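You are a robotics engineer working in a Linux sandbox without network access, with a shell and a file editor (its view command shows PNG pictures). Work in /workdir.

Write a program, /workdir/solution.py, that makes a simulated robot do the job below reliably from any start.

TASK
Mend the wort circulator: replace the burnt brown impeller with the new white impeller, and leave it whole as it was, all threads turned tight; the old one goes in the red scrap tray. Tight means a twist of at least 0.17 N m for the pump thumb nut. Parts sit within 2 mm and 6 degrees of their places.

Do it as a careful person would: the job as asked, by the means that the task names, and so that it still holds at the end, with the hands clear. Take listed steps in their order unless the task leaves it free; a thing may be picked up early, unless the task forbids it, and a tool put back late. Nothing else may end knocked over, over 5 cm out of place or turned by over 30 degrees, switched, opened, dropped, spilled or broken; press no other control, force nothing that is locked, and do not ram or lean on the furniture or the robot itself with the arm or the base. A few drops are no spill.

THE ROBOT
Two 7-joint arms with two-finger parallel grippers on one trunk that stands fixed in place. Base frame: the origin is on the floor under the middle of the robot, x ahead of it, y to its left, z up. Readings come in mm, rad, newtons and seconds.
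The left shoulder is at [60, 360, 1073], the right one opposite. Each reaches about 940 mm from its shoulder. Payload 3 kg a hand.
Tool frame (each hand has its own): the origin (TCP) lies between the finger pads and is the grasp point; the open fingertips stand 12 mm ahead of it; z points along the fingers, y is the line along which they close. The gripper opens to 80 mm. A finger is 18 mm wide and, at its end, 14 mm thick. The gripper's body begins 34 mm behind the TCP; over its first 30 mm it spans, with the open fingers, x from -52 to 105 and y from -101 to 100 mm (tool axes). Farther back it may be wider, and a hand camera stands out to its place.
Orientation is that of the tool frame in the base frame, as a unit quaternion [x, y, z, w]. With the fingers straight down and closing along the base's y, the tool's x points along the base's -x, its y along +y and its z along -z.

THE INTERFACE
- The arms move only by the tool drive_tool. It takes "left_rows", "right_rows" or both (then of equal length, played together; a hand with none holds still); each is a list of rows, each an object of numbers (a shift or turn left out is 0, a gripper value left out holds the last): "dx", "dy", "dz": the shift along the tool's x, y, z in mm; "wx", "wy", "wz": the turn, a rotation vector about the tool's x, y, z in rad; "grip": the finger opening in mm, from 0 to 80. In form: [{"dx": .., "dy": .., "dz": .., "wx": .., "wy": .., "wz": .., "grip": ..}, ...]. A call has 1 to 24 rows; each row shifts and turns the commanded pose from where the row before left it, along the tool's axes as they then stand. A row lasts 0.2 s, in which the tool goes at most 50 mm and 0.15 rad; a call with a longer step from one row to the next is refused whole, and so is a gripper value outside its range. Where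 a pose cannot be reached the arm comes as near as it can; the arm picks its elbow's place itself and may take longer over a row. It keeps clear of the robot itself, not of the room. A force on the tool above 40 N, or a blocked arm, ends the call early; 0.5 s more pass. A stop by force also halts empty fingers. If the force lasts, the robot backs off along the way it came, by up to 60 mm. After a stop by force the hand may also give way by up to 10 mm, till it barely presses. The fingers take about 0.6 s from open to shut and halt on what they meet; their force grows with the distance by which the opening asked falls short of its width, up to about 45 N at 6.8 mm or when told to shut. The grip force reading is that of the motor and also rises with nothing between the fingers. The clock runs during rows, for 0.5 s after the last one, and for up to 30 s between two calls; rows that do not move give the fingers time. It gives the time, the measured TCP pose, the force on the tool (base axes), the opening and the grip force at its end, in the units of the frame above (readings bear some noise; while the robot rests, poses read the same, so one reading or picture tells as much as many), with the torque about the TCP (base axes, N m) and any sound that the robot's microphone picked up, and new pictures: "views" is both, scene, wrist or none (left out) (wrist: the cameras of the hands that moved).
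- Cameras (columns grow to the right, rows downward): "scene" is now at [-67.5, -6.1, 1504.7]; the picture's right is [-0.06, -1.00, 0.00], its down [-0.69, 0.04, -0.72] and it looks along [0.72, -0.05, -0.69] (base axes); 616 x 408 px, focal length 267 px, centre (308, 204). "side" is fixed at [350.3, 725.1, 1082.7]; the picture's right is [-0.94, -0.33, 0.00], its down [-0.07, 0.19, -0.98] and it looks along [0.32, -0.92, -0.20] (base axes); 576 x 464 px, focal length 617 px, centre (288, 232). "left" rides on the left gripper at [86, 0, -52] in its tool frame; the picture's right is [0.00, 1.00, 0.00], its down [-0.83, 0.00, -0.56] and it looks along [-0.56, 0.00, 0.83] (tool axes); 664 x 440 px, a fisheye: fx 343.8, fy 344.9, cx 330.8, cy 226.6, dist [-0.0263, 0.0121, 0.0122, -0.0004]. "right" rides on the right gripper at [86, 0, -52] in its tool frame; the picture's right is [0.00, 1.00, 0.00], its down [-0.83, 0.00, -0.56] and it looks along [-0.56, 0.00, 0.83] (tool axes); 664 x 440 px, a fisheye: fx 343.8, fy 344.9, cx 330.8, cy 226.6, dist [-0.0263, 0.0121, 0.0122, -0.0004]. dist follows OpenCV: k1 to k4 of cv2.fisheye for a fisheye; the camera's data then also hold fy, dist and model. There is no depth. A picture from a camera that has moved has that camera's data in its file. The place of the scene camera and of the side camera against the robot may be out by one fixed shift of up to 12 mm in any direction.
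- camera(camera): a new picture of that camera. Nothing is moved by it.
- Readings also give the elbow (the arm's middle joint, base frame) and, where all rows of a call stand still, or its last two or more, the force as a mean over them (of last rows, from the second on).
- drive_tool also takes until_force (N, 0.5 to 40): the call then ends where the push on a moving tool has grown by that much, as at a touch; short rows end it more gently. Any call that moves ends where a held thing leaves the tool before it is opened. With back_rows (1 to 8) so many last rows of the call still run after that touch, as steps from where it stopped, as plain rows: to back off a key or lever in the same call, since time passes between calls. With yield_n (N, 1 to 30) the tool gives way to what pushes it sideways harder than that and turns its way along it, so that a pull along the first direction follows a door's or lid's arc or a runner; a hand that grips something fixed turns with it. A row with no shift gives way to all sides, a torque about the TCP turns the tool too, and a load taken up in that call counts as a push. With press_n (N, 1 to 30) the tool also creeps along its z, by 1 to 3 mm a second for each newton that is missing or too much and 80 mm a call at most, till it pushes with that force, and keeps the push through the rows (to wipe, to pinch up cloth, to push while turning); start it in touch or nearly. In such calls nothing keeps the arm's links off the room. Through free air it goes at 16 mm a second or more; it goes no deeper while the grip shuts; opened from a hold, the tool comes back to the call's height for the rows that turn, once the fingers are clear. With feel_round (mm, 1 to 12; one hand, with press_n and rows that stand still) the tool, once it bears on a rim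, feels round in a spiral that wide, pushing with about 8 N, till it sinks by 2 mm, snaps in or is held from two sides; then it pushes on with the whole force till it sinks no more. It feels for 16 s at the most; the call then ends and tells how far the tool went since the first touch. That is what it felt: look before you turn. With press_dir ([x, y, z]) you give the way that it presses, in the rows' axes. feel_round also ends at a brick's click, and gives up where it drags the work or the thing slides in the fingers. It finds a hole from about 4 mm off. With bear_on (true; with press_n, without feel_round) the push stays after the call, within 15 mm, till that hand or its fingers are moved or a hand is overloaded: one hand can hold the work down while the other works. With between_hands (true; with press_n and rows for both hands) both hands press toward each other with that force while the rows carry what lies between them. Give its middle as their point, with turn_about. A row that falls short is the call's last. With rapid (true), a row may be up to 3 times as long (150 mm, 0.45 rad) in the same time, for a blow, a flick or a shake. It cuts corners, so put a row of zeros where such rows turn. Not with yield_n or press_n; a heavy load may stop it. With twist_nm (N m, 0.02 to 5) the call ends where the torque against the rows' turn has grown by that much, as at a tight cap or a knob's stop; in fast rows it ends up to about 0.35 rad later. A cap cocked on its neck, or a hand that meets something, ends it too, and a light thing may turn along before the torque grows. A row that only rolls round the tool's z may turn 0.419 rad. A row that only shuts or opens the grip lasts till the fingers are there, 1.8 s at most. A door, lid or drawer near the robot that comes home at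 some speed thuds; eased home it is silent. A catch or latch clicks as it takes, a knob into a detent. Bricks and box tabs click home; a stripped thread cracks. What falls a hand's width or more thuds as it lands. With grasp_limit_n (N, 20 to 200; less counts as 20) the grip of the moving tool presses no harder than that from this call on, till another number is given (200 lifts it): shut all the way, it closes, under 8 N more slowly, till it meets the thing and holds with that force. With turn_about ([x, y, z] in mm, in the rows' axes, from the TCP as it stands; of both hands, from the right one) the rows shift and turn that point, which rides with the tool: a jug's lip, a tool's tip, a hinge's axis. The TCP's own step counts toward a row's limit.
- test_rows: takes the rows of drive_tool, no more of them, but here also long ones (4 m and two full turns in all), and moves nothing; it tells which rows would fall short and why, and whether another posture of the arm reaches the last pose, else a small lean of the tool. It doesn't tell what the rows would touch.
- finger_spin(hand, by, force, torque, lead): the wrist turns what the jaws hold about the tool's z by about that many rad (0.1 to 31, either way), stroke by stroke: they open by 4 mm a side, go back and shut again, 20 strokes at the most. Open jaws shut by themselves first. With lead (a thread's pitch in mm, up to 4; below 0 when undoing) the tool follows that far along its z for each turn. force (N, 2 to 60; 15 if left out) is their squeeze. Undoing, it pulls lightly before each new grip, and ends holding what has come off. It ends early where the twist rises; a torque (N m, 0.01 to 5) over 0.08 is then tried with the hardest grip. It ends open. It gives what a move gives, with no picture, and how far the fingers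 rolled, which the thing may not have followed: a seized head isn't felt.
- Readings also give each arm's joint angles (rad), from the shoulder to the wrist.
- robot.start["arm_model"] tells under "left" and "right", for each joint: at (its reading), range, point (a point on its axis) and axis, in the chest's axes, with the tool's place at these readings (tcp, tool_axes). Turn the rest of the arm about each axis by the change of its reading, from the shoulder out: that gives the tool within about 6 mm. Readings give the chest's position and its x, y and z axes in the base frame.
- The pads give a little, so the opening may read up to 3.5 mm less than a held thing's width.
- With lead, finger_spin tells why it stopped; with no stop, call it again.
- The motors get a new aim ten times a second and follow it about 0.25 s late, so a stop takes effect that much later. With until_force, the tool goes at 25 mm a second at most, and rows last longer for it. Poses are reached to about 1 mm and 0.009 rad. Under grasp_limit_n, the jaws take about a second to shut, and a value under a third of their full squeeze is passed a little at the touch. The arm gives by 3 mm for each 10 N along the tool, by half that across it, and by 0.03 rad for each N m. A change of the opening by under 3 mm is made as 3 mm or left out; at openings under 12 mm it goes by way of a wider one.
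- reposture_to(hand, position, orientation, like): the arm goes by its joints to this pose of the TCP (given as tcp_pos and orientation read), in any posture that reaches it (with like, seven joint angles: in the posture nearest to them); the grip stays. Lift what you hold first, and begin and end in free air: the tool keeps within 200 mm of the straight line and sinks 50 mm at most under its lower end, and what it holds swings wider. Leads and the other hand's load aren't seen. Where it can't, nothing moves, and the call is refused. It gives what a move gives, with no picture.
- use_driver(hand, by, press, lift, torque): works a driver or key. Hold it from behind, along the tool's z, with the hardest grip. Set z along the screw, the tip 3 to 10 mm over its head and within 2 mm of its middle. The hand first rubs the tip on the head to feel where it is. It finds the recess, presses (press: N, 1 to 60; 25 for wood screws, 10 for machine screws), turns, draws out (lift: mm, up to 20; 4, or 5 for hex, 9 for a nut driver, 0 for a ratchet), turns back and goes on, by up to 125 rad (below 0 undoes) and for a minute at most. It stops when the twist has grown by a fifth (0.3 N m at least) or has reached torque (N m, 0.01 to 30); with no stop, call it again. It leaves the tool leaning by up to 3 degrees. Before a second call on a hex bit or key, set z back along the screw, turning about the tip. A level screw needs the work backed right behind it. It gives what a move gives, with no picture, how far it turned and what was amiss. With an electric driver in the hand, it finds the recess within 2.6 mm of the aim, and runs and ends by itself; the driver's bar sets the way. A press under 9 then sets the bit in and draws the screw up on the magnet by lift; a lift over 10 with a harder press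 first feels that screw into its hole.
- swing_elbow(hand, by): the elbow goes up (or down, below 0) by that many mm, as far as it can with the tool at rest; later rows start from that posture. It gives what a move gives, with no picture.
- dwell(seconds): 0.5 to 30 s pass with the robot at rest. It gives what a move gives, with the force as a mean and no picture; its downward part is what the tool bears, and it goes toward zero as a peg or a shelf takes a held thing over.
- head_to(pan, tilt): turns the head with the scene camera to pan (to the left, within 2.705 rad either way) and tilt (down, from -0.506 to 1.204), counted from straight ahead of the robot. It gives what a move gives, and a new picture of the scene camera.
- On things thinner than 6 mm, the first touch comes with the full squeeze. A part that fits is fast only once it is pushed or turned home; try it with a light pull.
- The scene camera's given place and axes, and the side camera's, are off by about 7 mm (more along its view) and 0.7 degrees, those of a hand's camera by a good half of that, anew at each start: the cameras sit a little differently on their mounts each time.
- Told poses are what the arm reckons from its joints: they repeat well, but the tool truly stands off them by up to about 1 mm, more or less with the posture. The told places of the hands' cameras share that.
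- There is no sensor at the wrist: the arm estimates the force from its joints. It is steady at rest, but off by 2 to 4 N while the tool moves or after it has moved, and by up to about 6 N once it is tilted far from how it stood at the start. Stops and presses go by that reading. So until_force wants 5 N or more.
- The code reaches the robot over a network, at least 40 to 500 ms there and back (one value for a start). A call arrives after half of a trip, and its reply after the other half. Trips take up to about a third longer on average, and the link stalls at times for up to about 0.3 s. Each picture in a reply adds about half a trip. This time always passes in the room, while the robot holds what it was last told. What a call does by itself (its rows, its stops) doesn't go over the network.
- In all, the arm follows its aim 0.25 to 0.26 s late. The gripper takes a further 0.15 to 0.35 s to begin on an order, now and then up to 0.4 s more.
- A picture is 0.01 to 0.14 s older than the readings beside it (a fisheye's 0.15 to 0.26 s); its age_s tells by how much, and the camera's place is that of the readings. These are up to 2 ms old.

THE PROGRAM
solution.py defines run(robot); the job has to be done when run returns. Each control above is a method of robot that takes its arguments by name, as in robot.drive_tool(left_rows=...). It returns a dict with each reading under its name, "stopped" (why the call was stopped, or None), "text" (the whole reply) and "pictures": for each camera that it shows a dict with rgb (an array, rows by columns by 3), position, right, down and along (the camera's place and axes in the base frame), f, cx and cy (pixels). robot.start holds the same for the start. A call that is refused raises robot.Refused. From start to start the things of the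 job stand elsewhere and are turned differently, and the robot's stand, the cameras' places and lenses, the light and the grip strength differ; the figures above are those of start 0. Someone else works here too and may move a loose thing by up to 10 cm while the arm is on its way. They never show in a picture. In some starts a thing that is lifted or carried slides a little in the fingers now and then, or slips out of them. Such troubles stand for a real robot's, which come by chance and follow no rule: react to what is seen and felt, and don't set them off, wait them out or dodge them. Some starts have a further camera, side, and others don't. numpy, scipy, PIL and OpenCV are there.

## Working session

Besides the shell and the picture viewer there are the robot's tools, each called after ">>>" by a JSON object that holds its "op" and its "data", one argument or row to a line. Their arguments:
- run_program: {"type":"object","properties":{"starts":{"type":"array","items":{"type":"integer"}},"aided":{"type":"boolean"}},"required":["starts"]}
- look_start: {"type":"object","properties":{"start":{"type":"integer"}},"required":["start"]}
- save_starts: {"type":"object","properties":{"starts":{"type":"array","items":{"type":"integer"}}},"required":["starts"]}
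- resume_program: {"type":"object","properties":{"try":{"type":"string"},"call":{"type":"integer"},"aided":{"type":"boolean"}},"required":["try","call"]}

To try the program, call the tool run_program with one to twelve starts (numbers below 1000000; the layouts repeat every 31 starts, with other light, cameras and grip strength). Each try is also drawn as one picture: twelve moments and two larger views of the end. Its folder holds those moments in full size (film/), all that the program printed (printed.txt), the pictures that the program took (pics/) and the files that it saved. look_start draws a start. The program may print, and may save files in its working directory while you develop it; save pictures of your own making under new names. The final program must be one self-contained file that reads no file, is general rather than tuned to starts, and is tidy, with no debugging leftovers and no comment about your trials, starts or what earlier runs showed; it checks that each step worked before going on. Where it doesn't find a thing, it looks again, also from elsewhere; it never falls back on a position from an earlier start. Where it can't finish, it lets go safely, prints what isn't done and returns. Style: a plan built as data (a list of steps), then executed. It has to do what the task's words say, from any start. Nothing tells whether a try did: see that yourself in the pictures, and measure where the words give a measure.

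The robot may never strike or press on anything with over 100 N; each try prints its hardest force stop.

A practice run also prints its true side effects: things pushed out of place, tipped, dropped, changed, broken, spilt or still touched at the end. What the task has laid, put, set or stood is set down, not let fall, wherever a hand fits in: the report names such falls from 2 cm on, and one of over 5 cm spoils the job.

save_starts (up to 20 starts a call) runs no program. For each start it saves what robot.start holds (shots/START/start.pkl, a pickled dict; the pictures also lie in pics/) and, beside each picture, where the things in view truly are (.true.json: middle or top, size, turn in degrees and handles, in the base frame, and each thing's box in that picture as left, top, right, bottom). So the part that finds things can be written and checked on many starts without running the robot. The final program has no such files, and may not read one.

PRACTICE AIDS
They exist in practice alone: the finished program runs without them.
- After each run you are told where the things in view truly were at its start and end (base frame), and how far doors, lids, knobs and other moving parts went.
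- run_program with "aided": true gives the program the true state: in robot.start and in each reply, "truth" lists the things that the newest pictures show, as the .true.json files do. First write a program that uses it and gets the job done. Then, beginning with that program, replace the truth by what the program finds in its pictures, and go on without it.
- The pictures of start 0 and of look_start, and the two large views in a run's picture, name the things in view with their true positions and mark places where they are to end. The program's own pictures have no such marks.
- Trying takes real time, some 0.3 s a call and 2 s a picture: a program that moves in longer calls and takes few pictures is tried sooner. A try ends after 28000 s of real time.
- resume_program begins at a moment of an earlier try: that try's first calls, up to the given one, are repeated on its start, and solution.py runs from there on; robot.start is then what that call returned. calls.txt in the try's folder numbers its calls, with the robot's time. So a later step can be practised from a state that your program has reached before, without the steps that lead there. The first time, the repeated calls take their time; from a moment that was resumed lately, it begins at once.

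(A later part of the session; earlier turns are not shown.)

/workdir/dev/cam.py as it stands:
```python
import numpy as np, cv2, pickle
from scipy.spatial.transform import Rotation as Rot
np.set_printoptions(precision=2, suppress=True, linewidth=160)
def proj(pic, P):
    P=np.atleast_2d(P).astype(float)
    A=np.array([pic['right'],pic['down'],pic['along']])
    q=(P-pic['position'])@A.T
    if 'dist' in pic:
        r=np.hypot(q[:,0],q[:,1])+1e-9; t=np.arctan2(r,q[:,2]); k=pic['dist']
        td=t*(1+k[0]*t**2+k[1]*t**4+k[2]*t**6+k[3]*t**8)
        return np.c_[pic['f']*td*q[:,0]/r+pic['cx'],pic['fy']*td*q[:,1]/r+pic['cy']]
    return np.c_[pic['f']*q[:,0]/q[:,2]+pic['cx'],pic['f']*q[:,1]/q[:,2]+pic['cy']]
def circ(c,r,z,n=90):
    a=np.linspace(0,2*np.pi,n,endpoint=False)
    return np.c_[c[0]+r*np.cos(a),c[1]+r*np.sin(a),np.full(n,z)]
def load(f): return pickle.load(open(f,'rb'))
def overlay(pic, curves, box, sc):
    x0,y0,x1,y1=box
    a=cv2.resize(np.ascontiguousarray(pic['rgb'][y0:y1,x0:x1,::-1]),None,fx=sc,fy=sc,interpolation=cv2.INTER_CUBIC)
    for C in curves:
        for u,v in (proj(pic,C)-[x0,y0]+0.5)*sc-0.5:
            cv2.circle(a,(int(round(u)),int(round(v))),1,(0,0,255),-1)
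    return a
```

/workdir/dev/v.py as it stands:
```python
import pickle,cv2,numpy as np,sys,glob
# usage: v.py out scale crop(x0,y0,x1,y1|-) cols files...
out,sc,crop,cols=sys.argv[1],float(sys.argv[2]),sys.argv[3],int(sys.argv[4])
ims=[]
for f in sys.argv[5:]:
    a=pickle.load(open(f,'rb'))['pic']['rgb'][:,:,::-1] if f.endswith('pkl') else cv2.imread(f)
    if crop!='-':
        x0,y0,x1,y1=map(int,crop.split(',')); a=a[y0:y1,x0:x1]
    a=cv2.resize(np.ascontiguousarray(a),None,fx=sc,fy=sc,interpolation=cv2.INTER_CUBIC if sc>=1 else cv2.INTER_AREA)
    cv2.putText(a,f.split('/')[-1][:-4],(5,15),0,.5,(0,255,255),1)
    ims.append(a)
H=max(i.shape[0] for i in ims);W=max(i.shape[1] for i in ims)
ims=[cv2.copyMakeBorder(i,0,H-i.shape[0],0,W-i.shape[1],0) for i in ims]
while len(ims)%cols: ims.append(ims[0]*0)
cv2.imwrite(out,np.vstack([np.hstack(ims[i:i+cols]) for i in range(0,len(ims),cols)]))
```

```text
go t=33.9 right [615.   -0.1 993.9] [-0.23 -0.34  0.12] F [1.8, -1.3, 0.3] T [0.33, 0.33, -0.04] open 80.0 0.1 
go t=36.4 right [ 767.7 -247.2  900.6] [0.11 0.11 0.  ] F [-0.2, -1.4, 0.2] T [0.21, 0.1, -0.13] open 34.0 0.1 
     truth white impeller [768.0, -247.0, 773.0] 116.0 0 [745.0, 801.0]
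go t=37.7 right [ 767.2 -247.6  834.8] [-0.11  0.    0.  ] F [1.4, -1.7, 1.0] T [0.17, 0.04, -0.08] open 34.0 0.1 
     truth white impeller [768.0, -247.0, 773.0] 116.0 0 [745.0, 801.0]
go t=40.0 right [ 767.6 -247.6  802.3] [-0.11  0.    0.  ] F [1.2, -0.4, -1.0] T [0.17, 0.21, -0.2] open 34.0 0.0 
shut t=41.7 right [ 767.6 -247.7  802.4] [-0.11  0.    0.  ] F [1.3, -0.4, -1.1] T [0.15, 0.21, -0.2] open 14.5 43.2 
     truth white impeller [768.0, -248.0, 773.0] 115.0 0 [745.0, 801.0]
   REL [  0.4  -0.3 -29.4] 115.0 0 14.5
go t=43.2 right [ 767.3 -247.3  899.6] [-0.11  0.11 -0.  ] F [-0.7, -1.1, -2.3] T [0.01, -0.09, -0.18] open 14.5 43.4 
   REL [  0.7   0.3 -29.6] 115.0 0 14.5
go t=44.1 right [ 751.3 -259.2  900.5] [-0.11  0.    0.  ] F [0.3, -1.7, 1.7] T [-0.02, 0.11, -0.09] open 0.0 33.4 stopped in row 1 (right hand): heard: thud
   REL [  56.7  -55.8 -132.5] -59.0 72 0.0
go t=46.4 right [635.7  -0.8 899.8] [-0.23 -0.   -0.11] F [0.5, -0.7, 0.9] T [0.15, 0.14, -0.09] open 0.0 33.5 
   REL [ 173.3 -314.2 -131.8] -55.0 72 0.0
go t=48.7 right [ 768.5 -247.2  899.9] [0. 0. 0.] F [1.2, -2.6, 1.0] T [0.25, 0.07, -0.09] open 0.0 33.4 
   REL [  40.5  -67.8 -131.9] -55.0 72 0.0
go t=50.4 right [ 635.1 -346.8  899.3] [ 0.   -0.11  0.  ] F [1.5, -1.7, 0.2] T [0.33, 0.19, -0.09] open 0.0 33.4 
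   REL [ 173.9   31.8 -131.3] -55.0 72 0.0
go t=52.8 right [634.9   0.2 900.1] [-0.23 -0.   -0.11] F [1.4, -1.5, 1.2] T [0.11, 0.16, -0.27] open 0.0 33.6 
   REL [ 174.1 -315.2 -132.1] -55.0 72 0.0
go t=55.1 right [ 767.6 -246.2  899.7] [0.11 0.11 0.  ] F [0.5, -1.9, 2.0] T [0.4, -0.02, -0.1] open 0.0 33.1 
   REL [  41.4  -68.8 -131.7] -55.0 72 0.0
LOST
go t=57.0 right [ 614.5 -247.   994.5] [ 0.   -0.11  0.  ] F [0.6, -1.5, 0.1] T [0.09, 0.26, -0.17] open 80.0 0.0 
     truth white impeller [809.0, -315.0, 768.0] -55.0 72 [728.0, 808.0]

start 15: the program ran to its end; ended at 112 s after 83 calls; force stops 0; side effects: none; picture: runs/013_start15/film.png
truly, at the start (base frame, mm): white impeller middle [352.0, -530.0, 773.0], turned 13.0 degrees; steel pump head middle [517.0, -446.0, 837.0], turned -135.0 degrees; pump thumb nut middle [564.0, -419.0, 825.0], turned -135.0 degrees; pump thumb nut middle [490.0, -493.0, 825.0], turned -135.0 degrees; red scrap tray top [699.0, -355.0, 749.0], turned -148.0 degrees; leaflet middle [517.0, -754.0, 878.0], turned -133.0 degrees
truly, at the end (base frame, mm): white impeller middle [350.0, -594.0, 773.0], turned 16.0 degrees; steel pump head middle [517.0, -446.0, 837.0], turned -135.0 degrees; pump thumb nut middle [564.0, -419.0, 825.0], turned -135.0 degrees; pump thumb nut middle [490.0, -493.0, 825.0], turned -135.0 degrees; red scrap tray top [699.0, -355.0, 749.0], turned -148.0 degrees; red scrap tray middle [699.0, -355.0, 760.0], turned -148.0 degrees; leaflet middle [517.0, -754.0, 878.0], turned -133.0 degrees; washer carton middle [827.0, -453.0, 756.0], turned -127.0 degrees
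[745.0, 801.0]
go t=82.2 right [ 349.7 -595.1  835.2] [  0.19  -0.17 -45.13] F [-0.7, 1.0, -0.2] T [-0.13, 0.04, 0.08] open 33.8 0.1 
     truth white impeller [350.0, -595.0, 773.0] 15.0 0 [745.0, 801.0]
go t=85.3 right [ 349.5 -595.2  802.1] [  0.04  -0.11 -45.13] F [-1.3, 1.1, -1.0] T [-0.27, 0.04, 0.12] open 33.8 0.0 
shut t=86.9 right [ 349.5 -595.2  802.1] [  0.04  -0.11 -45.13] F [-1.4, 1.1, -0.8] T [-0.28, 0.07, 0.1] open 14.6 42.7 
     truth white impeller [350.0, -595.0, 773.0] 15.0 0 [745.0, 801.0]
   REL [  0.5   0.2 -29.1] 15.0 0 14.6
go t=88.6 right [ 349.8 -595.1  899.5] [  0.11   0.04 -45.13] F [-1.5, 1.7, -2.1] T [-0.37, -0.15, -0.09] open 14.6 42.6 
   REL [  0.2   0.1 -28.5] 15.0 0 14.6
go t=90.0 right [ 219.7 -606.7  899.7] [  0.04  -0.11 -45.13] F [-1.9, 1.7, -1.4] T [-0.21, -0.06, 0.0] open 14.6 42.6 
   REL [ -0.7  -0.3 -28.7] 15.0 0 14.6
go t=92.5 right [ 448.6 -378.3  900.4] [  0.04  -0.11 -45.13] F [-2.0, 1.0, 0.0] T [-0.18, -0.15, 0.06] open 14.6 42.6 
   REL [  0.4   0.3 -29.4] 15.0 0 14.6
go t=95.1 right [ 350.4 -594.9  900.2] [  0.04  -0.11 -45.13] F [-1.3, 3.0, -1.2] T [-0.34, -0.02, -0.01] open 14.6 43.5 
   REL [ -0.4  -0.1 -29.2] 15.0 0 14.6
go t=96.5 right [ 221.1 -607.1  900.3] [  0.19  -0.17 -45.13] F [-0.8, 2.4, -0.7] T [-0.26, 0.12, 0.15] open 14.6 42.3 
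   REL [ -0.1   0.1 -29.3] 15.0 0 14.6
go t=99.7 right [ 448.8 -378.9  899.7] [  0.04  -0.11 -45.13] F [-0.6, 1.7, -1.1] T [-0.17, 0.04, 0.05] open 14.6 43.4 
   REL [  0.2  -0.1 -28.7] 15.0 0 14.6
off t=101.6 right [ 349.3 -596.2  899.9] [  0.04  -0.11 -45.13] F [-1.2, 2.4, -1.3] T [-0.19, -0.05, 0.0] open 14.6 43.0 
redo t=102.4 right [ 350.5 -594.8  899.7] [  0.04  -0.11 -45.13] F [-2.1, 1.7, -1.4] T [-0.17, -0.15, -0.06] open 14.6 43.2 
   REL [ -0.5   0.8 -28.7] 15.0 0 14.6
go t=104.0 right [ 350.1 -594.2  819.7] [  0.04  -0.11 -45.03] F [-1.4, 1.4, -1.7] T [-0.07, -0.1, 0.21] open 14.6 43.3 
go t=107.1 right [ 350.5 -594.5  802. ] [  0.04  -0.11 -45.03] F [-1.1, 1.6, 0.2] T [-0.11, -0.01, 0.02] open 14.6 42.9 stopped in row 12 (right hand)
do t=108.6 right [ 350.5 -594.5  802. ] [  0.04  -0.11 -45.03] F [-1.2, 1.5, 0.1] T [-0.13, 0.02, 0.01] open 33.6 0.0 
     truth white impeller [350.0, -594.0, 773.0] 16.0 0 [745.0, 801.0]
go t=110.0 right [ 349.9 -595.9  900. ] [ -0.06  -0.15 -44.92] F [-1.0, 1.5, -0.8] T [-0.11, 0.08, 0.04] open 33.6 0.0 
go t=112.0 right [ 448.1 -377.8  945. ] [ -0.26   0.02 -44.77] F [-1.2, 0.9, 0.0] T [-0.23, 0.0, -0.01] open 33.6 0.0

start 19: the program ran to its end; ended at 158 s after 106 calls; force stops 0; side effects: none; picture: runs/013_start19/film.png
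truly, at the start (base frame, mm): white impeller middle [694.0, 140.0, 773.0], turned 2.0 degrees; steel pump head middle [681.0, 0.0, 837.0], turned -90.0 degrees; pump thumb nut middle [695.0, 52.0, 825.0], turned -90.0 degrees; pump thumb nut middle [695.0, -52.0, 825.0], turned -90.0 degrees; red scrap tray top [717.0, 271.0, 749.0], turned -94.0 degrees; red scrap tray middle [717.0, 271.0, 760.0], turned -94.0 degrees
truly, at the end (base frame, mm): white impeller middle [693.0, 141.0, 773.0], turned 1.0 degrees; steel pump head middle [681.0, 0.0, 837.0], turned -90.0 degrees; pump thumb nut middle [695.0, 52.0, 825.0], turned -90.0 degrees; pump thumb nut middle [695.0, -52.0, 825.0], turned -90.0 degrees; red scrap tray top [717.0, 271.0, 749.0], turned -94.0 degrees; red scrap tray middle [717.0, 271.0, 760.0], turned -94.0 degrees; leaflet middle [912.0, -220.0, 878.0], turned -91.0 degrees; washer carton middle [905.0, 215.0, 756.0], turned -82.0 degrees
4] [0.34 0.23 0.23] F [0.8, -0.6, -1.9] T [0.03, 0.21, 0.11] open 15.4 37.9 
   REL [  0.6   0.2 -29.4] 1.0 1 15.4
off t=130.5 left [586.3 169.8 899.7] [0.34 0.23 0.23] F [-0.6, -1.1, -1.4] T [0.07, 0.17, 0.13] open 15.4 38.2 
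redo t=131.5 left [584.9 171.2 900.7] [-0.11 -0.34 -0.23] F [-0.7, -0.8, -1.4] T [0.01, 0.17, 0.08] open 15.4 38.3 
   REL [  1.1  -0.2 -28.7] 1.0 0 15.4
off t=134.0 left [584.6   1.  900.8] [ 0.   -0.11 -0.11] F [-0.1, -0.4, -2.6] T [-0.06, 0.16, -0.03] open 15.4 38.2 
redo t=135.0 left [584.3   0.6 900.2] [ 0.   -0.11 -0.23] F [0.5, 0.0, -2.5] T [-0.09, 0.26, 0.04] open 15.4 38.3 
   REL [  0.7   0.4 -29.2] 1.0 0 15.4
go t=136.8 left [693.9 141.6 899.8] [-0.23  0.    0.11] F [-0.3, 0.0, -0.6] T [-0.04, 0.04, -0.05] open 15.4 37.9 
   REL [  0.1   0.4 -28.8] 1.0 0 15.4
off t=139.0 left [585.4 170.  899.4] [-0.11  0.    0.23] F [0.7, 0.0, -1.7] T [0.01, 0.22, 0.1] open 15.4 38.3 
redo t=140.8 left [584.3 171.8 899.9] [-0.11 -0.   -0.34] F [1.0, 0.0, -2.4] T [-0.03, 0.21, 0.07] open 15.4 38.3 
   REL [  0.7   0.2 -28.9] 1.0 0 15.4
off t=142.6 left [583.2   0.5 899.7] [-0.11 -0.   -0.34] F [-0.5, 0.9, -1.0] T [-0.27, 0.06, -0.03] open 15.4 38.2 
redo t=143.6 left [584.9   0.6 900.7] [-0.11  0.    0.23] F [-0.4, -0.6, -2.4] T [-0.16, 0.08, -0.11] open 15.4 37.8 
   REL [  0.1   0.4 -29.7] 1.0 0 15.4
go t=145.4 left [694.3 141.3 900. ] [-0.11  0.    0.23] F [0.1, 0.1, -1.6] T [-0.15, 0.07, 0.06] open 15.4 38.4 
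   REL [  0.7  -0.3 -29. ] 1.0 0 15.4
off t=147.0 left [694.8 141.6 821.3] [ 0.23 -0.34  0.23] F [-0.1, 0.0, -1.0] T [-0.12, 0.16, 0.05] open 15.4 38.0 
redo t=148.1 left [693.7 140.4 819.9] [-0.34  0.34 -0.34] F [-0.2, -0.5, -1.5] T [-0.05, 0.17, 0.12] open 15.4 38.4 
go t=151.3 left [694.  141.  802.3] [-0.23  0.34 -0.12] F [-0.5, 0.1, 0.1] T [0.0, 0.04, 0.12] open 15.4 38.0 stopped in row 12 (left hand):
do t=152.9 left [693.  141.  802.1] [-0.12  0.34 -0.23] F [-0.1, -0.1, -0.4] T [0.01, 0.11, 0.12] open 34.4 0.2 
     truth white impeller [693.0, 141.0, 773.0] 1.0 0 [745.0, 801.0]
off t=154.3 left [692.9 140.9 899.3] [-0.12  0.34 -0.23] F [0.9, 0.3, -1.1] T [0.1, 0.23, 0.0] open 34.4 0.1 
redo t=155.3 left [693.8 140.7 900.6] [-0.12  0.34 -0.23] F [-0.6, 0.4, -1.6] T [0.07, 0.08, -0.06] open 34.4 0.1 
off t=157.1 left [585.2  -0.3 946.4] [-0.    0.23 -0.11] F [0.4, 1.3, -0.8] T [-0.14, 0.14, 0.09] open 34.4 0.1 
redo t=158.1 left [585.2  -0.6 944.9] [-0.12  0.34 -0.23] F [-0.7, -0.3, 0.2] T [-0.03, 0.07, 0.19] open 34.4 0.1

start 26: the program ran to its end; ended at 39 s after 34 calls; force stops 0; side effects: none; picture: runs/013_start26/film.png
truly, at the start (base frame, mm): white impeller middle [741.0, 118.0, 773.0], turned 54.0 degrees; steel pump head middle [681.0, 0.0, 837.0], turned -90.0 degrees; pump thumb nut middle [695.0, 52.0, 825.0], turned -90.0 degrees; pump thumb nut middle [695.0, -52.0, 825.0], turned -90.0 degrees; red scrap tray top [743.0, 251.0, 749.0], turned -73.0 degrees; red scrap tray middle [743.0, 251.0, 760.0], turned -73.0 degrees
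truly, at the end (base frame, mm): white impeller middle [741.0, 118.0, 773.0], turned 54.0 degrees; steel pump head middle [681.0, 0.0, 837.0], turned -90.0 degrees; pump thumb nut middle [695.0, 52.0, 825.0], turned -90.0 degrees; pump thumb nut middle [695.0, -52.0, 825.0], turned -90.0 degrees; red scrap tray top [743.0, 251.0, 749.0], turned -73.0 degrees; red scrap tray middle [743.0, 251.0, 760.0], turned -73.0 degrees; washer carton middle [905.0, 215.0, 756.0], turned -82.0 degrees; cleaning powder tub middle [980.0, 145.0, 782.0], turned -90.0 degrees; clamp carton middle [890.0, 300.0, 760.0], turned -96.0 degrees; seal pot middle [990.0, 230.0, 767.0], turned -90.0 degrees; grease tin middle [975.0, 310.0, 762.0], turned -90.0 degrees; leaflet middle [904.0, -236.0, 878.0], turned -93.0 degrees
]
     truth red scrap tray [743.0, 251.0, 760.0] -73.0 0 [745.0, 775.0]
redo t=13.0 right [685.4  -0.  910. ] [  0.04 -19.81  -0.24] F [1.0, -1.2, 0.5] T [0.18, 0.2, 0.17] open 80.0 0.1 
still t=13.8 right [685.4  -0.1 909.2] [  0.04 -19.81  -0.24] F [0.7, -1.0, 0.0] T [0.2, 0.1, 0.19] open 80.0 0.1 
     truth white impeller [741.0, 118.0, 773.0] 54.0 0 [745.0, 801.0]
     truth red scrap tray [743.0, 251.0, 760.0] -73.0 0 [745.0, 775.0]
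redo t=16.2 right [685.1  10.3 910.7] [ -8.73 -12.32 -53.94] F [-0.3, -1.9, -1.6] T [0.32, -0.19, -0.12] open 80.0 0.0 
still t=17.0 right [685.3  10.2 910.4] [ -8.75 -12.31 -53.84] F [0.1, -1.4, -1.8] T [0.3, -0.19, -0.15] open 80.0 0.0 
     truth white impeller [741.0, 118.0, 773.0] 54.0 0 [745.0, 801.0]
     truth red scrap tray [743.0, 251.0, 760.0] -73.0 0 [745.0, 775.0]
redo t=20.9 right [684.5  -9.3 910.3] [  8.74 -12.5   54.34] F [-1.6, -1.7, -2.8] T [0.38, -0.28, -0.11] open 80.0 0.1 
still t=21.7 right [684.7  -9.8 910. ] [  8.84 -12.38  53.98] F [-1.3, -1.4, -2.7] T [0.29, -0.33, -0.09] open 80.0 0.2 
     truth white impeller [741.0, 118.0, 773.0] 54.0 0 [745.0, 801.0]
     truth red scrap tray [743.0, 251.0, 760.0] -73.0 0 [745.0, 775.0]
redo t=24.1 right [685.2 -10.3 909.3] [ -0.1    0.35 109.95] F [0.4, 0.9, -0.8] T [-0.16, 0.04, -0.09] open 80.0 0.0 
still t=24.9 right [685.2 -10.4 909.5] [ -0.1    0.35 109.79] F [0.2, 0.7, -0.9] T [-0.17, -0.02, -0.11] open 80.0 0.0 
     truth white impeller [741.0, 118.0, 773.0] 54.0 0 [745.0, 801.0]
     truth red scrap tray [743.0, 251.0, 760.0] -73.0 0 [745.0, 775.0]
redo t=28.8 right [684.3   0.3 910. ] [0.34 0.11 0.  ] F [-1.5, 1.1, -1.6] T [-0.13, -0.25, -0.11] open 80.0 0.0 
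still t=29.6 right [684.3   0.3 909.6] [0.34 0.11 0.23] F [-1.4, 1.1, -1.9] T [-0.09, -0.28, -0.12] open 80.0 0.0 
     truth white impeller [741.0, 118.0, 773.0] 54.0 0 [745.0, 801.0]
     truth red scrap tray [743.0, 251.0, 760.0] -73.0 0 [745.0, 775.0]
go t=31.3 right [565.2   0.3 995. ] [-0.   -0.34  0.11] F [-0.1, -0.4, -2.8] T [0.2, -0.03, -0.06] open 80.0 0.0 
off t=34.5 right [ 379.5 -418.8 1130.6] [ 0.23 -0.23  0.23] F [0.2, 0.5, -0.9] T [0.1, -0.03, -0.08] open 80.0 0.1 
redo t=35.3 right [ 381.2 -421.  1130.2] [-0.34  0.11 -0.23] F [0.3, -0.3, -1.6] T [0.13, -0.09, -0.06] open 80.0 0.0 
go t=38.7 left [741.3 117.7 900.2] [0.   0.34 0.11] F [-1.7, -1.2, 0.8] T [0.1, -0.14, 0.14] open 34.4 0.1 
     truth white impeller [741.0, 118.0, 773.0] 54.0 0 [745.0, 801.0]
too near the pump

start 27: the program ran to its end; ended at 105 s after 94 calls; force stops 0; side effects: none; picture: runs/013_start27/film.png
truly, at the start (base frame, mm): white impeller middle [456.0, -348.0, 773.0], turned 149.0 degrees; steel pump head middle [552.0, -411.0, 837.0], turned -135.0 degrees; pump thumb nut middle [599.0, -384.0, 825.0], turned -135.0 degrees; pump thumb nut middle [525.0, -457.0, 825.0], turned -135.0 degrees; red scrap tray top [685.0, -232.0, 749.0], turned -115.0 degrees; leaflet middle [560.0, -711.0, 878.0], turned -132.0 degrees; red scrap tray middle [685.0, -232.0, 760.0], turned -115.0 degrees
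truly, at the end (base frame, mm): white impeller middle [456.0, -349.0, 773.0], turned 150.0 degrees; steel pump head middle [552.0, -411.0, 837.0], turned -135.0 degrees; pump thumb nut middle [599.0, -384.0, 825.0], turned -135.0 degrees; pump thumb nut middle [525.0, -457.0, 825.0], turned -135.0 degrees; red scrap tray top [685.0, -232.0, 749.0], turned -115.0 degrees; red scrap tray middle [685.0, -232.0, 760.0], turned -115.0 degrees; leaflet middle [560.0, -711.0, 878.0], turned -132.0 degrees; washer carton middle [863.0, -417.0, 756.0], turned -127.0 degrees
.0] 150.0 0 [745.0, 801.0]
   REL [  0.2  -0.5 -29.1] 150.0 0 15.0
go t=85.4 right [ 455.4 -348.   900. ] [ -0.06  -0.15 -45.28] F [0.6, -0.5, -4.5] T [-0.01, 0.05, 0.02] open 15.0 35.9 
   REL [ -0.4   0.  -29. ] 150.0 0 15.0
go t=86.6 right [ 395.7 -430.   899.4] [ -0.02  -0.26 -45.28] F [1.4, 2.6, -1.6] T [-0.23, 0.18, 0.11] open 15.0 35.6 
   REL [ -0.7   0.  -28.4] 150.0 0 15.0
go t=88.1 right [ 484.3 -342.5  899.9] [ -0.02  -0.26 -45.28] F [0.2, -0.9, -2.7] T [0.22, -0.03, 0.06] open 15.0 36.1 
   REL [ -0.3   0.5 -28.9] 150.0 0 15.0
go t=88.8 right [ 456.8 -348.6  900.8] [ -0.02  -0.26 -45.39] F [-0.4, 2.0, -1.5] T [-0.17, 0.0, -0.01] open 15.0 35.8 
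   REL [ -0.8   0.6 -28.8] 150.0 0 15.0
off t=90.3 right [ 395.6 -429.6  899.6] [ -0.17  -0.19 -45.28] F [1.0, -0.2, -2.3] T [0.12, 0.11, 0.13] open 15.0 36.1 
redo t=91.0 right [ 396.9 -431.2  901.1] [  0.3   -0.12 -45.03] F [0.1, -0.5, -1.6] T [0.08, -0.06, 0.1] open 15.0 36.0 
   REL [  0.1   0.2 -29.1] 150.0 1 15.0
off t=92.5 right [ 485.6 -342.9  901.4] [  0.3   -0.12 -45.03] F [-0.4, 0.5, -2.1] T [0.09, -0.08, -0.05] open 15.0 35.5 
redo t=93.4 right [ 483.1 -343.2  899.9] [ -0.19   0.17 -45.03] F [0.4, 0.4, -1.2] T [-0.05, 0.03, 0.15] open 15.0 36.5 
   REL [ -0.1   0.2 -28.9] 150.0 0 15.0
go t=94.2 right [ 455.1 -349.2  899.6] [ -0.19   0.17 -45.03] F [0.8, 2.0, -2.0] T [-0.16, 0.17, 0.07] open 15.0 36.0 
   REL [ -0.1   0.2 -28.6] 150.0 0 15.0
off t=95.7 right [ 454.9 -349.5  819.8] [ -0.15   0.06 -45.03] F [0.5, 1.3, -2.6] T [-0.07, 0.01, 0.08] open 15.0 36.3 
redo t=96.5 right [ 456.1 -348.6  819.1] [ -0.15   0.06 -45.03] F [0.1, 1.0, -2.3] T [-0.05, -0.1, 0.08] open 15.0 36.0 
go t=99.4 right [ 456.5 -348.5  802.2] [ -0.15   0.06 -45.03] F [0.7, -0.6, -2.5] T [0.18, 0.02, 0.06] open 15.0 36.3 stopped in row 12 (right hand)
do t=100.8 right [ 456.5 -348.5  802.2] [ -0.15   0.06 -45.03] F [0.8, -0.7, -2.4] T [0.19, 0.06, 0.06] open 33.7 0.1 
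     truth white impeller [456.0, -349.0, 773.0] 150.0 0 [745.0, 801.0]
off t=102.2 right [ 454.7 -349.3  899. ] [ -0.11  -0.04 -44.92] F [-0.4, -1.6, -4.3] T [0.13, -0.09, -0.01] open 33.7 0.0 
redo t=102.9 right [ 456.5 -348.7  901.1] [ -0.26   0.02 -45.03] F [-2.1, 0.7, -3.9] T [0.03, -0.32, -0.07] open 33.7 0.0 
off t=103.9 right [ 484.3 -343.4  946.5] [ -0.26   0.02 -44.92] F [-1.8, 0.1, -3.3] T [0.03, -0.18, 0.04] open 33.7 0.0 
redo t=104.7 right [ 484.6 -342.5  944.3] [  0.17   0.19 -45.03] F [-2.1, 2.2, -1.6] T [-0.11, -0.11, 0.05] open 33.7 0.1

start 29: the program ran to its end; ended at 133 s after 103 calls; force stops 0; side effects: none; picture: runs/013_start29/film.png
truly, at the start (base frame, mm): white impeller middle [817.0, -274.0, 773.0], turned 48.0 degrees; steel pump head middle [781.0, -100.0, 837.0], turned -90.0 degrees; pump thumb nut middle [795.0, -48.0, 825.0], turned -90.0 degrees; pump thumb nut middle [795.0, -152.0, 825.0], turned -90.0 degrees; red scrap tray top [849.0, 153.0, 749.0], turned -105.0 degrees; red scrap tray middle [849.0, 153.0, 760.0], turned -105.0 degrees
truly, at the end (base frame, mm): white impeller middle [818.0, -274.0, 773.0], turned 48.0 degrees; steel pump head middle [781.0, -100.0, 837.0], turned -90.0 degrees; pump thumb nut middle [795.0, -48.0, 825.0], turned -90.0 degrees; pump thumb nut middle [795.0, -152.0, 825.0], turned -90.0 degrees; red scrap tray top [849.0, 153.0, 749.0], turned -105.0 degrees; red scrap tray middle [849.0, 153.0, 760.0], turned -105.0 degrees; leaflet middle [1018.0, -336.0, 878.0], turned -91.0 degrees; washer carton middle [1005.0, 115.0, 756.0], turned -82.0 degrees
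745.0, 801.0]
go t=106.6 right [ 816.8 -274.   802.4] [-0.12 -0.34  0.34] F [0.1, 0.4, 0.4] T [-0.06, -0.05, -0.07] open 34.4 0.1 
shut t=108.2 right [ 816.8 -273.9  802.4] [-0.12 -0.34  0.34] F [0.8, 0.5, 0.0] T [-0.07, 0.02, -0.07] open 15.2 43.2 
     truth white impeller [817.0, -274.0, 773.0] 48.0 0 [745.0, 801.0]
   REL [  0.2  -0.1 -29.4] 48.0 0 15.2
go t=109.6 right [ 816.  -274.3  899.6] [-0.12 -0.23  0.34] F [-0.7, 0.7, -2.3] T [0.02, -0.02, -0.14] open 15.2 42.5 
   REL [  0.    0.3 -29.6] 48.0 0 15.2
go t=111.4 right [ 684.8 -374.6  899.8] [-0.12 -0.34  0.23] F [-0.6, 0.4, -0.7] T [-0.02, -0.08, -0.07] open 15.2 43.0 
   REL [  0.2  -0.4 -28.8] 48.0 0 15.2
off t=113.4 right [ 683.4 -100.6  899.6] [-0.23 -0.34  0.23] F [-0.6, 0.6, -1.0] T [-0.04, -0.12, -0.08] open 15.2 43.1 
redo t=114.2 right [ 684.8 -100.2  899.6] [-0.11  0.23  0.23] F [0.1, 0.6, -1.0] T [-0.06, -0.08, -0.08] open 15.2 43.5 
   REL [  0.2   0.2 -29.6] 48.0 1 15.2
go t=116.1 right [ 817.8 -274.1  899.7] [0.   0.23 0.34] F [-0.1, -0.1, -0.5] T [0.0, -0.06, -0.07] open 15.2 42.8 
   REL [  0.2   0.1 -29.7] 48.0 1 15.2
off t=118.4 right [ 686.5 -373.5  899.1] [-0.11  0.23  0.34] F [0.2, -0.5, -0.7] T [0.12, -0.06, -0.08] open 15.2 42.7 
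redo t=120.0 right [ 684.7 -374.8  899.3] [ 0.34  0.23 -0.23] F [0.3, -0.1, -0.5] T [0.03, -0.01, -0.11] open 15.2 43.4 
   REL [  0.3   0.8 -29.3] 48.0 1 15.2
off t=122.0 right [ 685.  -100.5  901.4] [ 0.23 -0.23 -0.34] F [-0.7, -0.4, -1.7] T [0.08, -0.11, -0.1] open 15.2 42.9 
redo t=122.8 right [ 685.3 -100.8  899.2] [0.   0.11 0.11] F [-1.5, -0.7, -1.9] T [0.09, -0.18, -0.09] open 15.2 43.0 
   REL [ -0.3  -0.2 -29.2] 48.0 0 15.2
go t=124.7 right [ 817.8 -273.5  899.3] [0.11 0.11 0.11] F [0.3, 1.8, -1.7] T [-0.09, -0.05, -0.16] open 15.2 43.7 
   REL [  0.2   0.5 -29.3] 48.0 0 15.2
go t=125.9 right [ 817.9 -274.2  819.6] [0. 0. 0.] F [-1.9, 0.3, -0.9] T [-0.05, -0.26, -0.02] open 15.2 42.8 
go t=128.8 right [ 817.7 -274.1  802.2] [0.   0.11 0.  ] F [-0.6, 0.1, 0.6] T [0.04, -0.13, -0.09] open 15.2 42.9 stopped in row 12 (right hand)
do t=130.3 right [ 817.7 -274.2  802.1] [0.   0.11 0.  ] F [-0.8, 0.4, 0.7] T [0.0, -0.13, -0.09] open 34.4 0.0 
     truth white impeller [818.0, -274.0, 773.0] 48.0 0 [745.0, 801.0]
go t=131.5 right [ 816.7 -274.5  899.4] [0.   0.11 0.11] F [-0.6, 0.0, -0.2] T [0.07, -0.12, -0.06] open 34.4 0.2 
go t=133.3 right [ 684.7 -100.9  944.8] [-0.11  0.    0.  ] F [-0.3, -0.5, -0.5] T [0.11, -0.07, -0.03] open 34.4 0.0
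```

```bash
cd /workdir
grep -h MOVED runs/013_*/printed.txt; grep -h "stopped in.*thud" runs/013_*/printed.txt | head -2 | cut -c130-; grep -B6 MOVED runs/013_start15/printed.txt | cut -c1-70
cat > dev/t.py <<'E'
from cam import *
import glob
for s in (1,3,5):
  for f in sorted(glob.glob(f'../runs/013_start{s}/snap*'))[:6]:
    d=load(f);p=d['pic'];h=d['cam'];R=Rot.from_quat(d[h+'_orientation']).as_matrix()
    print(s,h,R.T@(p['position']-d[h+'_tcp_pos']),(R.T@p['along'])*1000,(R.T@p['right'])*1000,p['f'],p['cx'],p['cy'])
E
cd dev; python3 t.py; python3 v.py a.png 0.9 - 3 ../runs/013_start{8,9,13}/snap*lost.pkl ../runs/013_start{5,15,26}/snap*sB.pkl
```

```text
MOVED late [ 352. -530.  773.] [ 350. -587.  773.]
MOVED [ 350. -587.  773.] [ 350. -594.  773.]
 1 (right hand): heard: thud
9 (right hand): heard: thud
     truth red scrap tray [699.0, -355.0, 760.0] -148.0 0 [745.0, 775.
go t=33.2 right [ 434. -364.  995.] [  0.11   0.04 -45.28] F [-0.8, 0.
go t=35.3 right [ 351.7 -529.2  899.9] [  0.32   0.13 -44.92] F [-1.7,
     truth white impeller [352.0, -530.0, 773.0] 13.0 0 [745.0, 801.0]
go t=36.5 right [ 351.8 -529.3  835.3] [  0.11   0.04 -45.03] F [-1.8,
     truth white impeller [350.0, -587.0, 773.0] 14.0 0 [745.0, 801.0]
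MOVED late [ 352. -530.  773.] [ 350. -587.  773.]
go t=37.8 right [ 351.5 -529.2  900. ] [  0.04  -0.11 -45.03] F [-1.2,
go t=38.9 right [ 349.4 -586.4  899.4] [  0.21   0.09 -45.03] F [-1.8,
     truth white impeller [350.0, -594.0, 773.0] 14.0 0 [745.0, 801.0]
MOVED [ 350. -587.  773.] [ 350. -594.  773.]
1 left [ 87.3   0.2 -51.4] [-562.    -1.2  827.1] [  -1.  1000.     0.7] 343.8 330.8 226.6
1 right [ 86.8   -0.8  -51.08] [-561.85   -0.95  827.23] [  -0.4 1000.     0.9] 343.8 330.8 226.6
1 right [ 86.5   -0.87 -50.63] [-562.46    0.28  826.78] [  -0.5 1000.    -0.5] 343.8 330.8 226.6
1 right [ 86.6   -0.57 -50.83] [-562.86    0.18  826.58] [  -0.3 1000.    -0.4] 343.8 330.8 226.6
1 right [ 87.14  -1.12 -51.47] [-561.2     2.26  827.67] [   0.66 1000.01   -2.35] 343.8 330.8 226.6
1 right [ 86.27  -0.57 -50.76] [-561.78    0.54  827.21] [   1.13 1000.      0.04] 343.8 330.8 226.6
3 left [ 86.4   -0.55 -51.67] [-561.95    1.35  827.23] [   1.7 1000.    -0.5] 343.8 330.8 226.6
3 right [ 85.5  -0.4 -50.7] [-562.6    0.5  826.7] [   0.2 1000.    -0.5] 343.8 330.8 226.6
3 right [ 85.7  -0.6 -51. ] [-562.2    0.9  827. ] [   0.3 1000.    -0.9] 343.8 330.8 226.6
3 right [ 85.8  -0.4 -51.1] [-562.3    0.8  827. ] [   0.4 1000.    -0.7] 343.8 330.8 226.6
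3 right [ 86.15  -0.3  -50.68] [-563.72    0.14  826.02] [  -0.56 1000.01   -0.4 ] 343.8 330.8 226.6
3 right [ 85.62   0.29 -50.88] [-562.24    1.46  827.07] [  2.06 999.98  -0.46] 343.8 330.8 226.6
5 right [ 87.34  -0.55 -51.04] [-561.82    0.27  827.26] [ -0.51 999.99  -0.58] 343.8 330.8 226.6
5 right [ 86.97  -0.15 -51.26] [-560.22    0.24  828.35] [  -0.79 1000.     -0.92] 343.8 330.8 226.6
5 right [ 87.25  -0.31 -51.16] [-560.36    1.42  828.25] [   0.92 1000.     -1.12] 343.8 330.8 226.6
5 right [ 87.23  -0.33 -51.29] [-562.22    0.08  826.95] [  -0.66 1000.     -0.5 ] 343.8 330.8 226.6
5 right [ 86.76  -0.07 -51.1 ] [-560.35   -1.01  828.32] [  -0.38 1000.      1.  ] 343.8 330.8 226.6
5 right [ 86.91   0.26 -51.24] [-562.55    2.09  826.8 ] [  0.78 999.94  -1.98] 343.8 330.8 226.6
```

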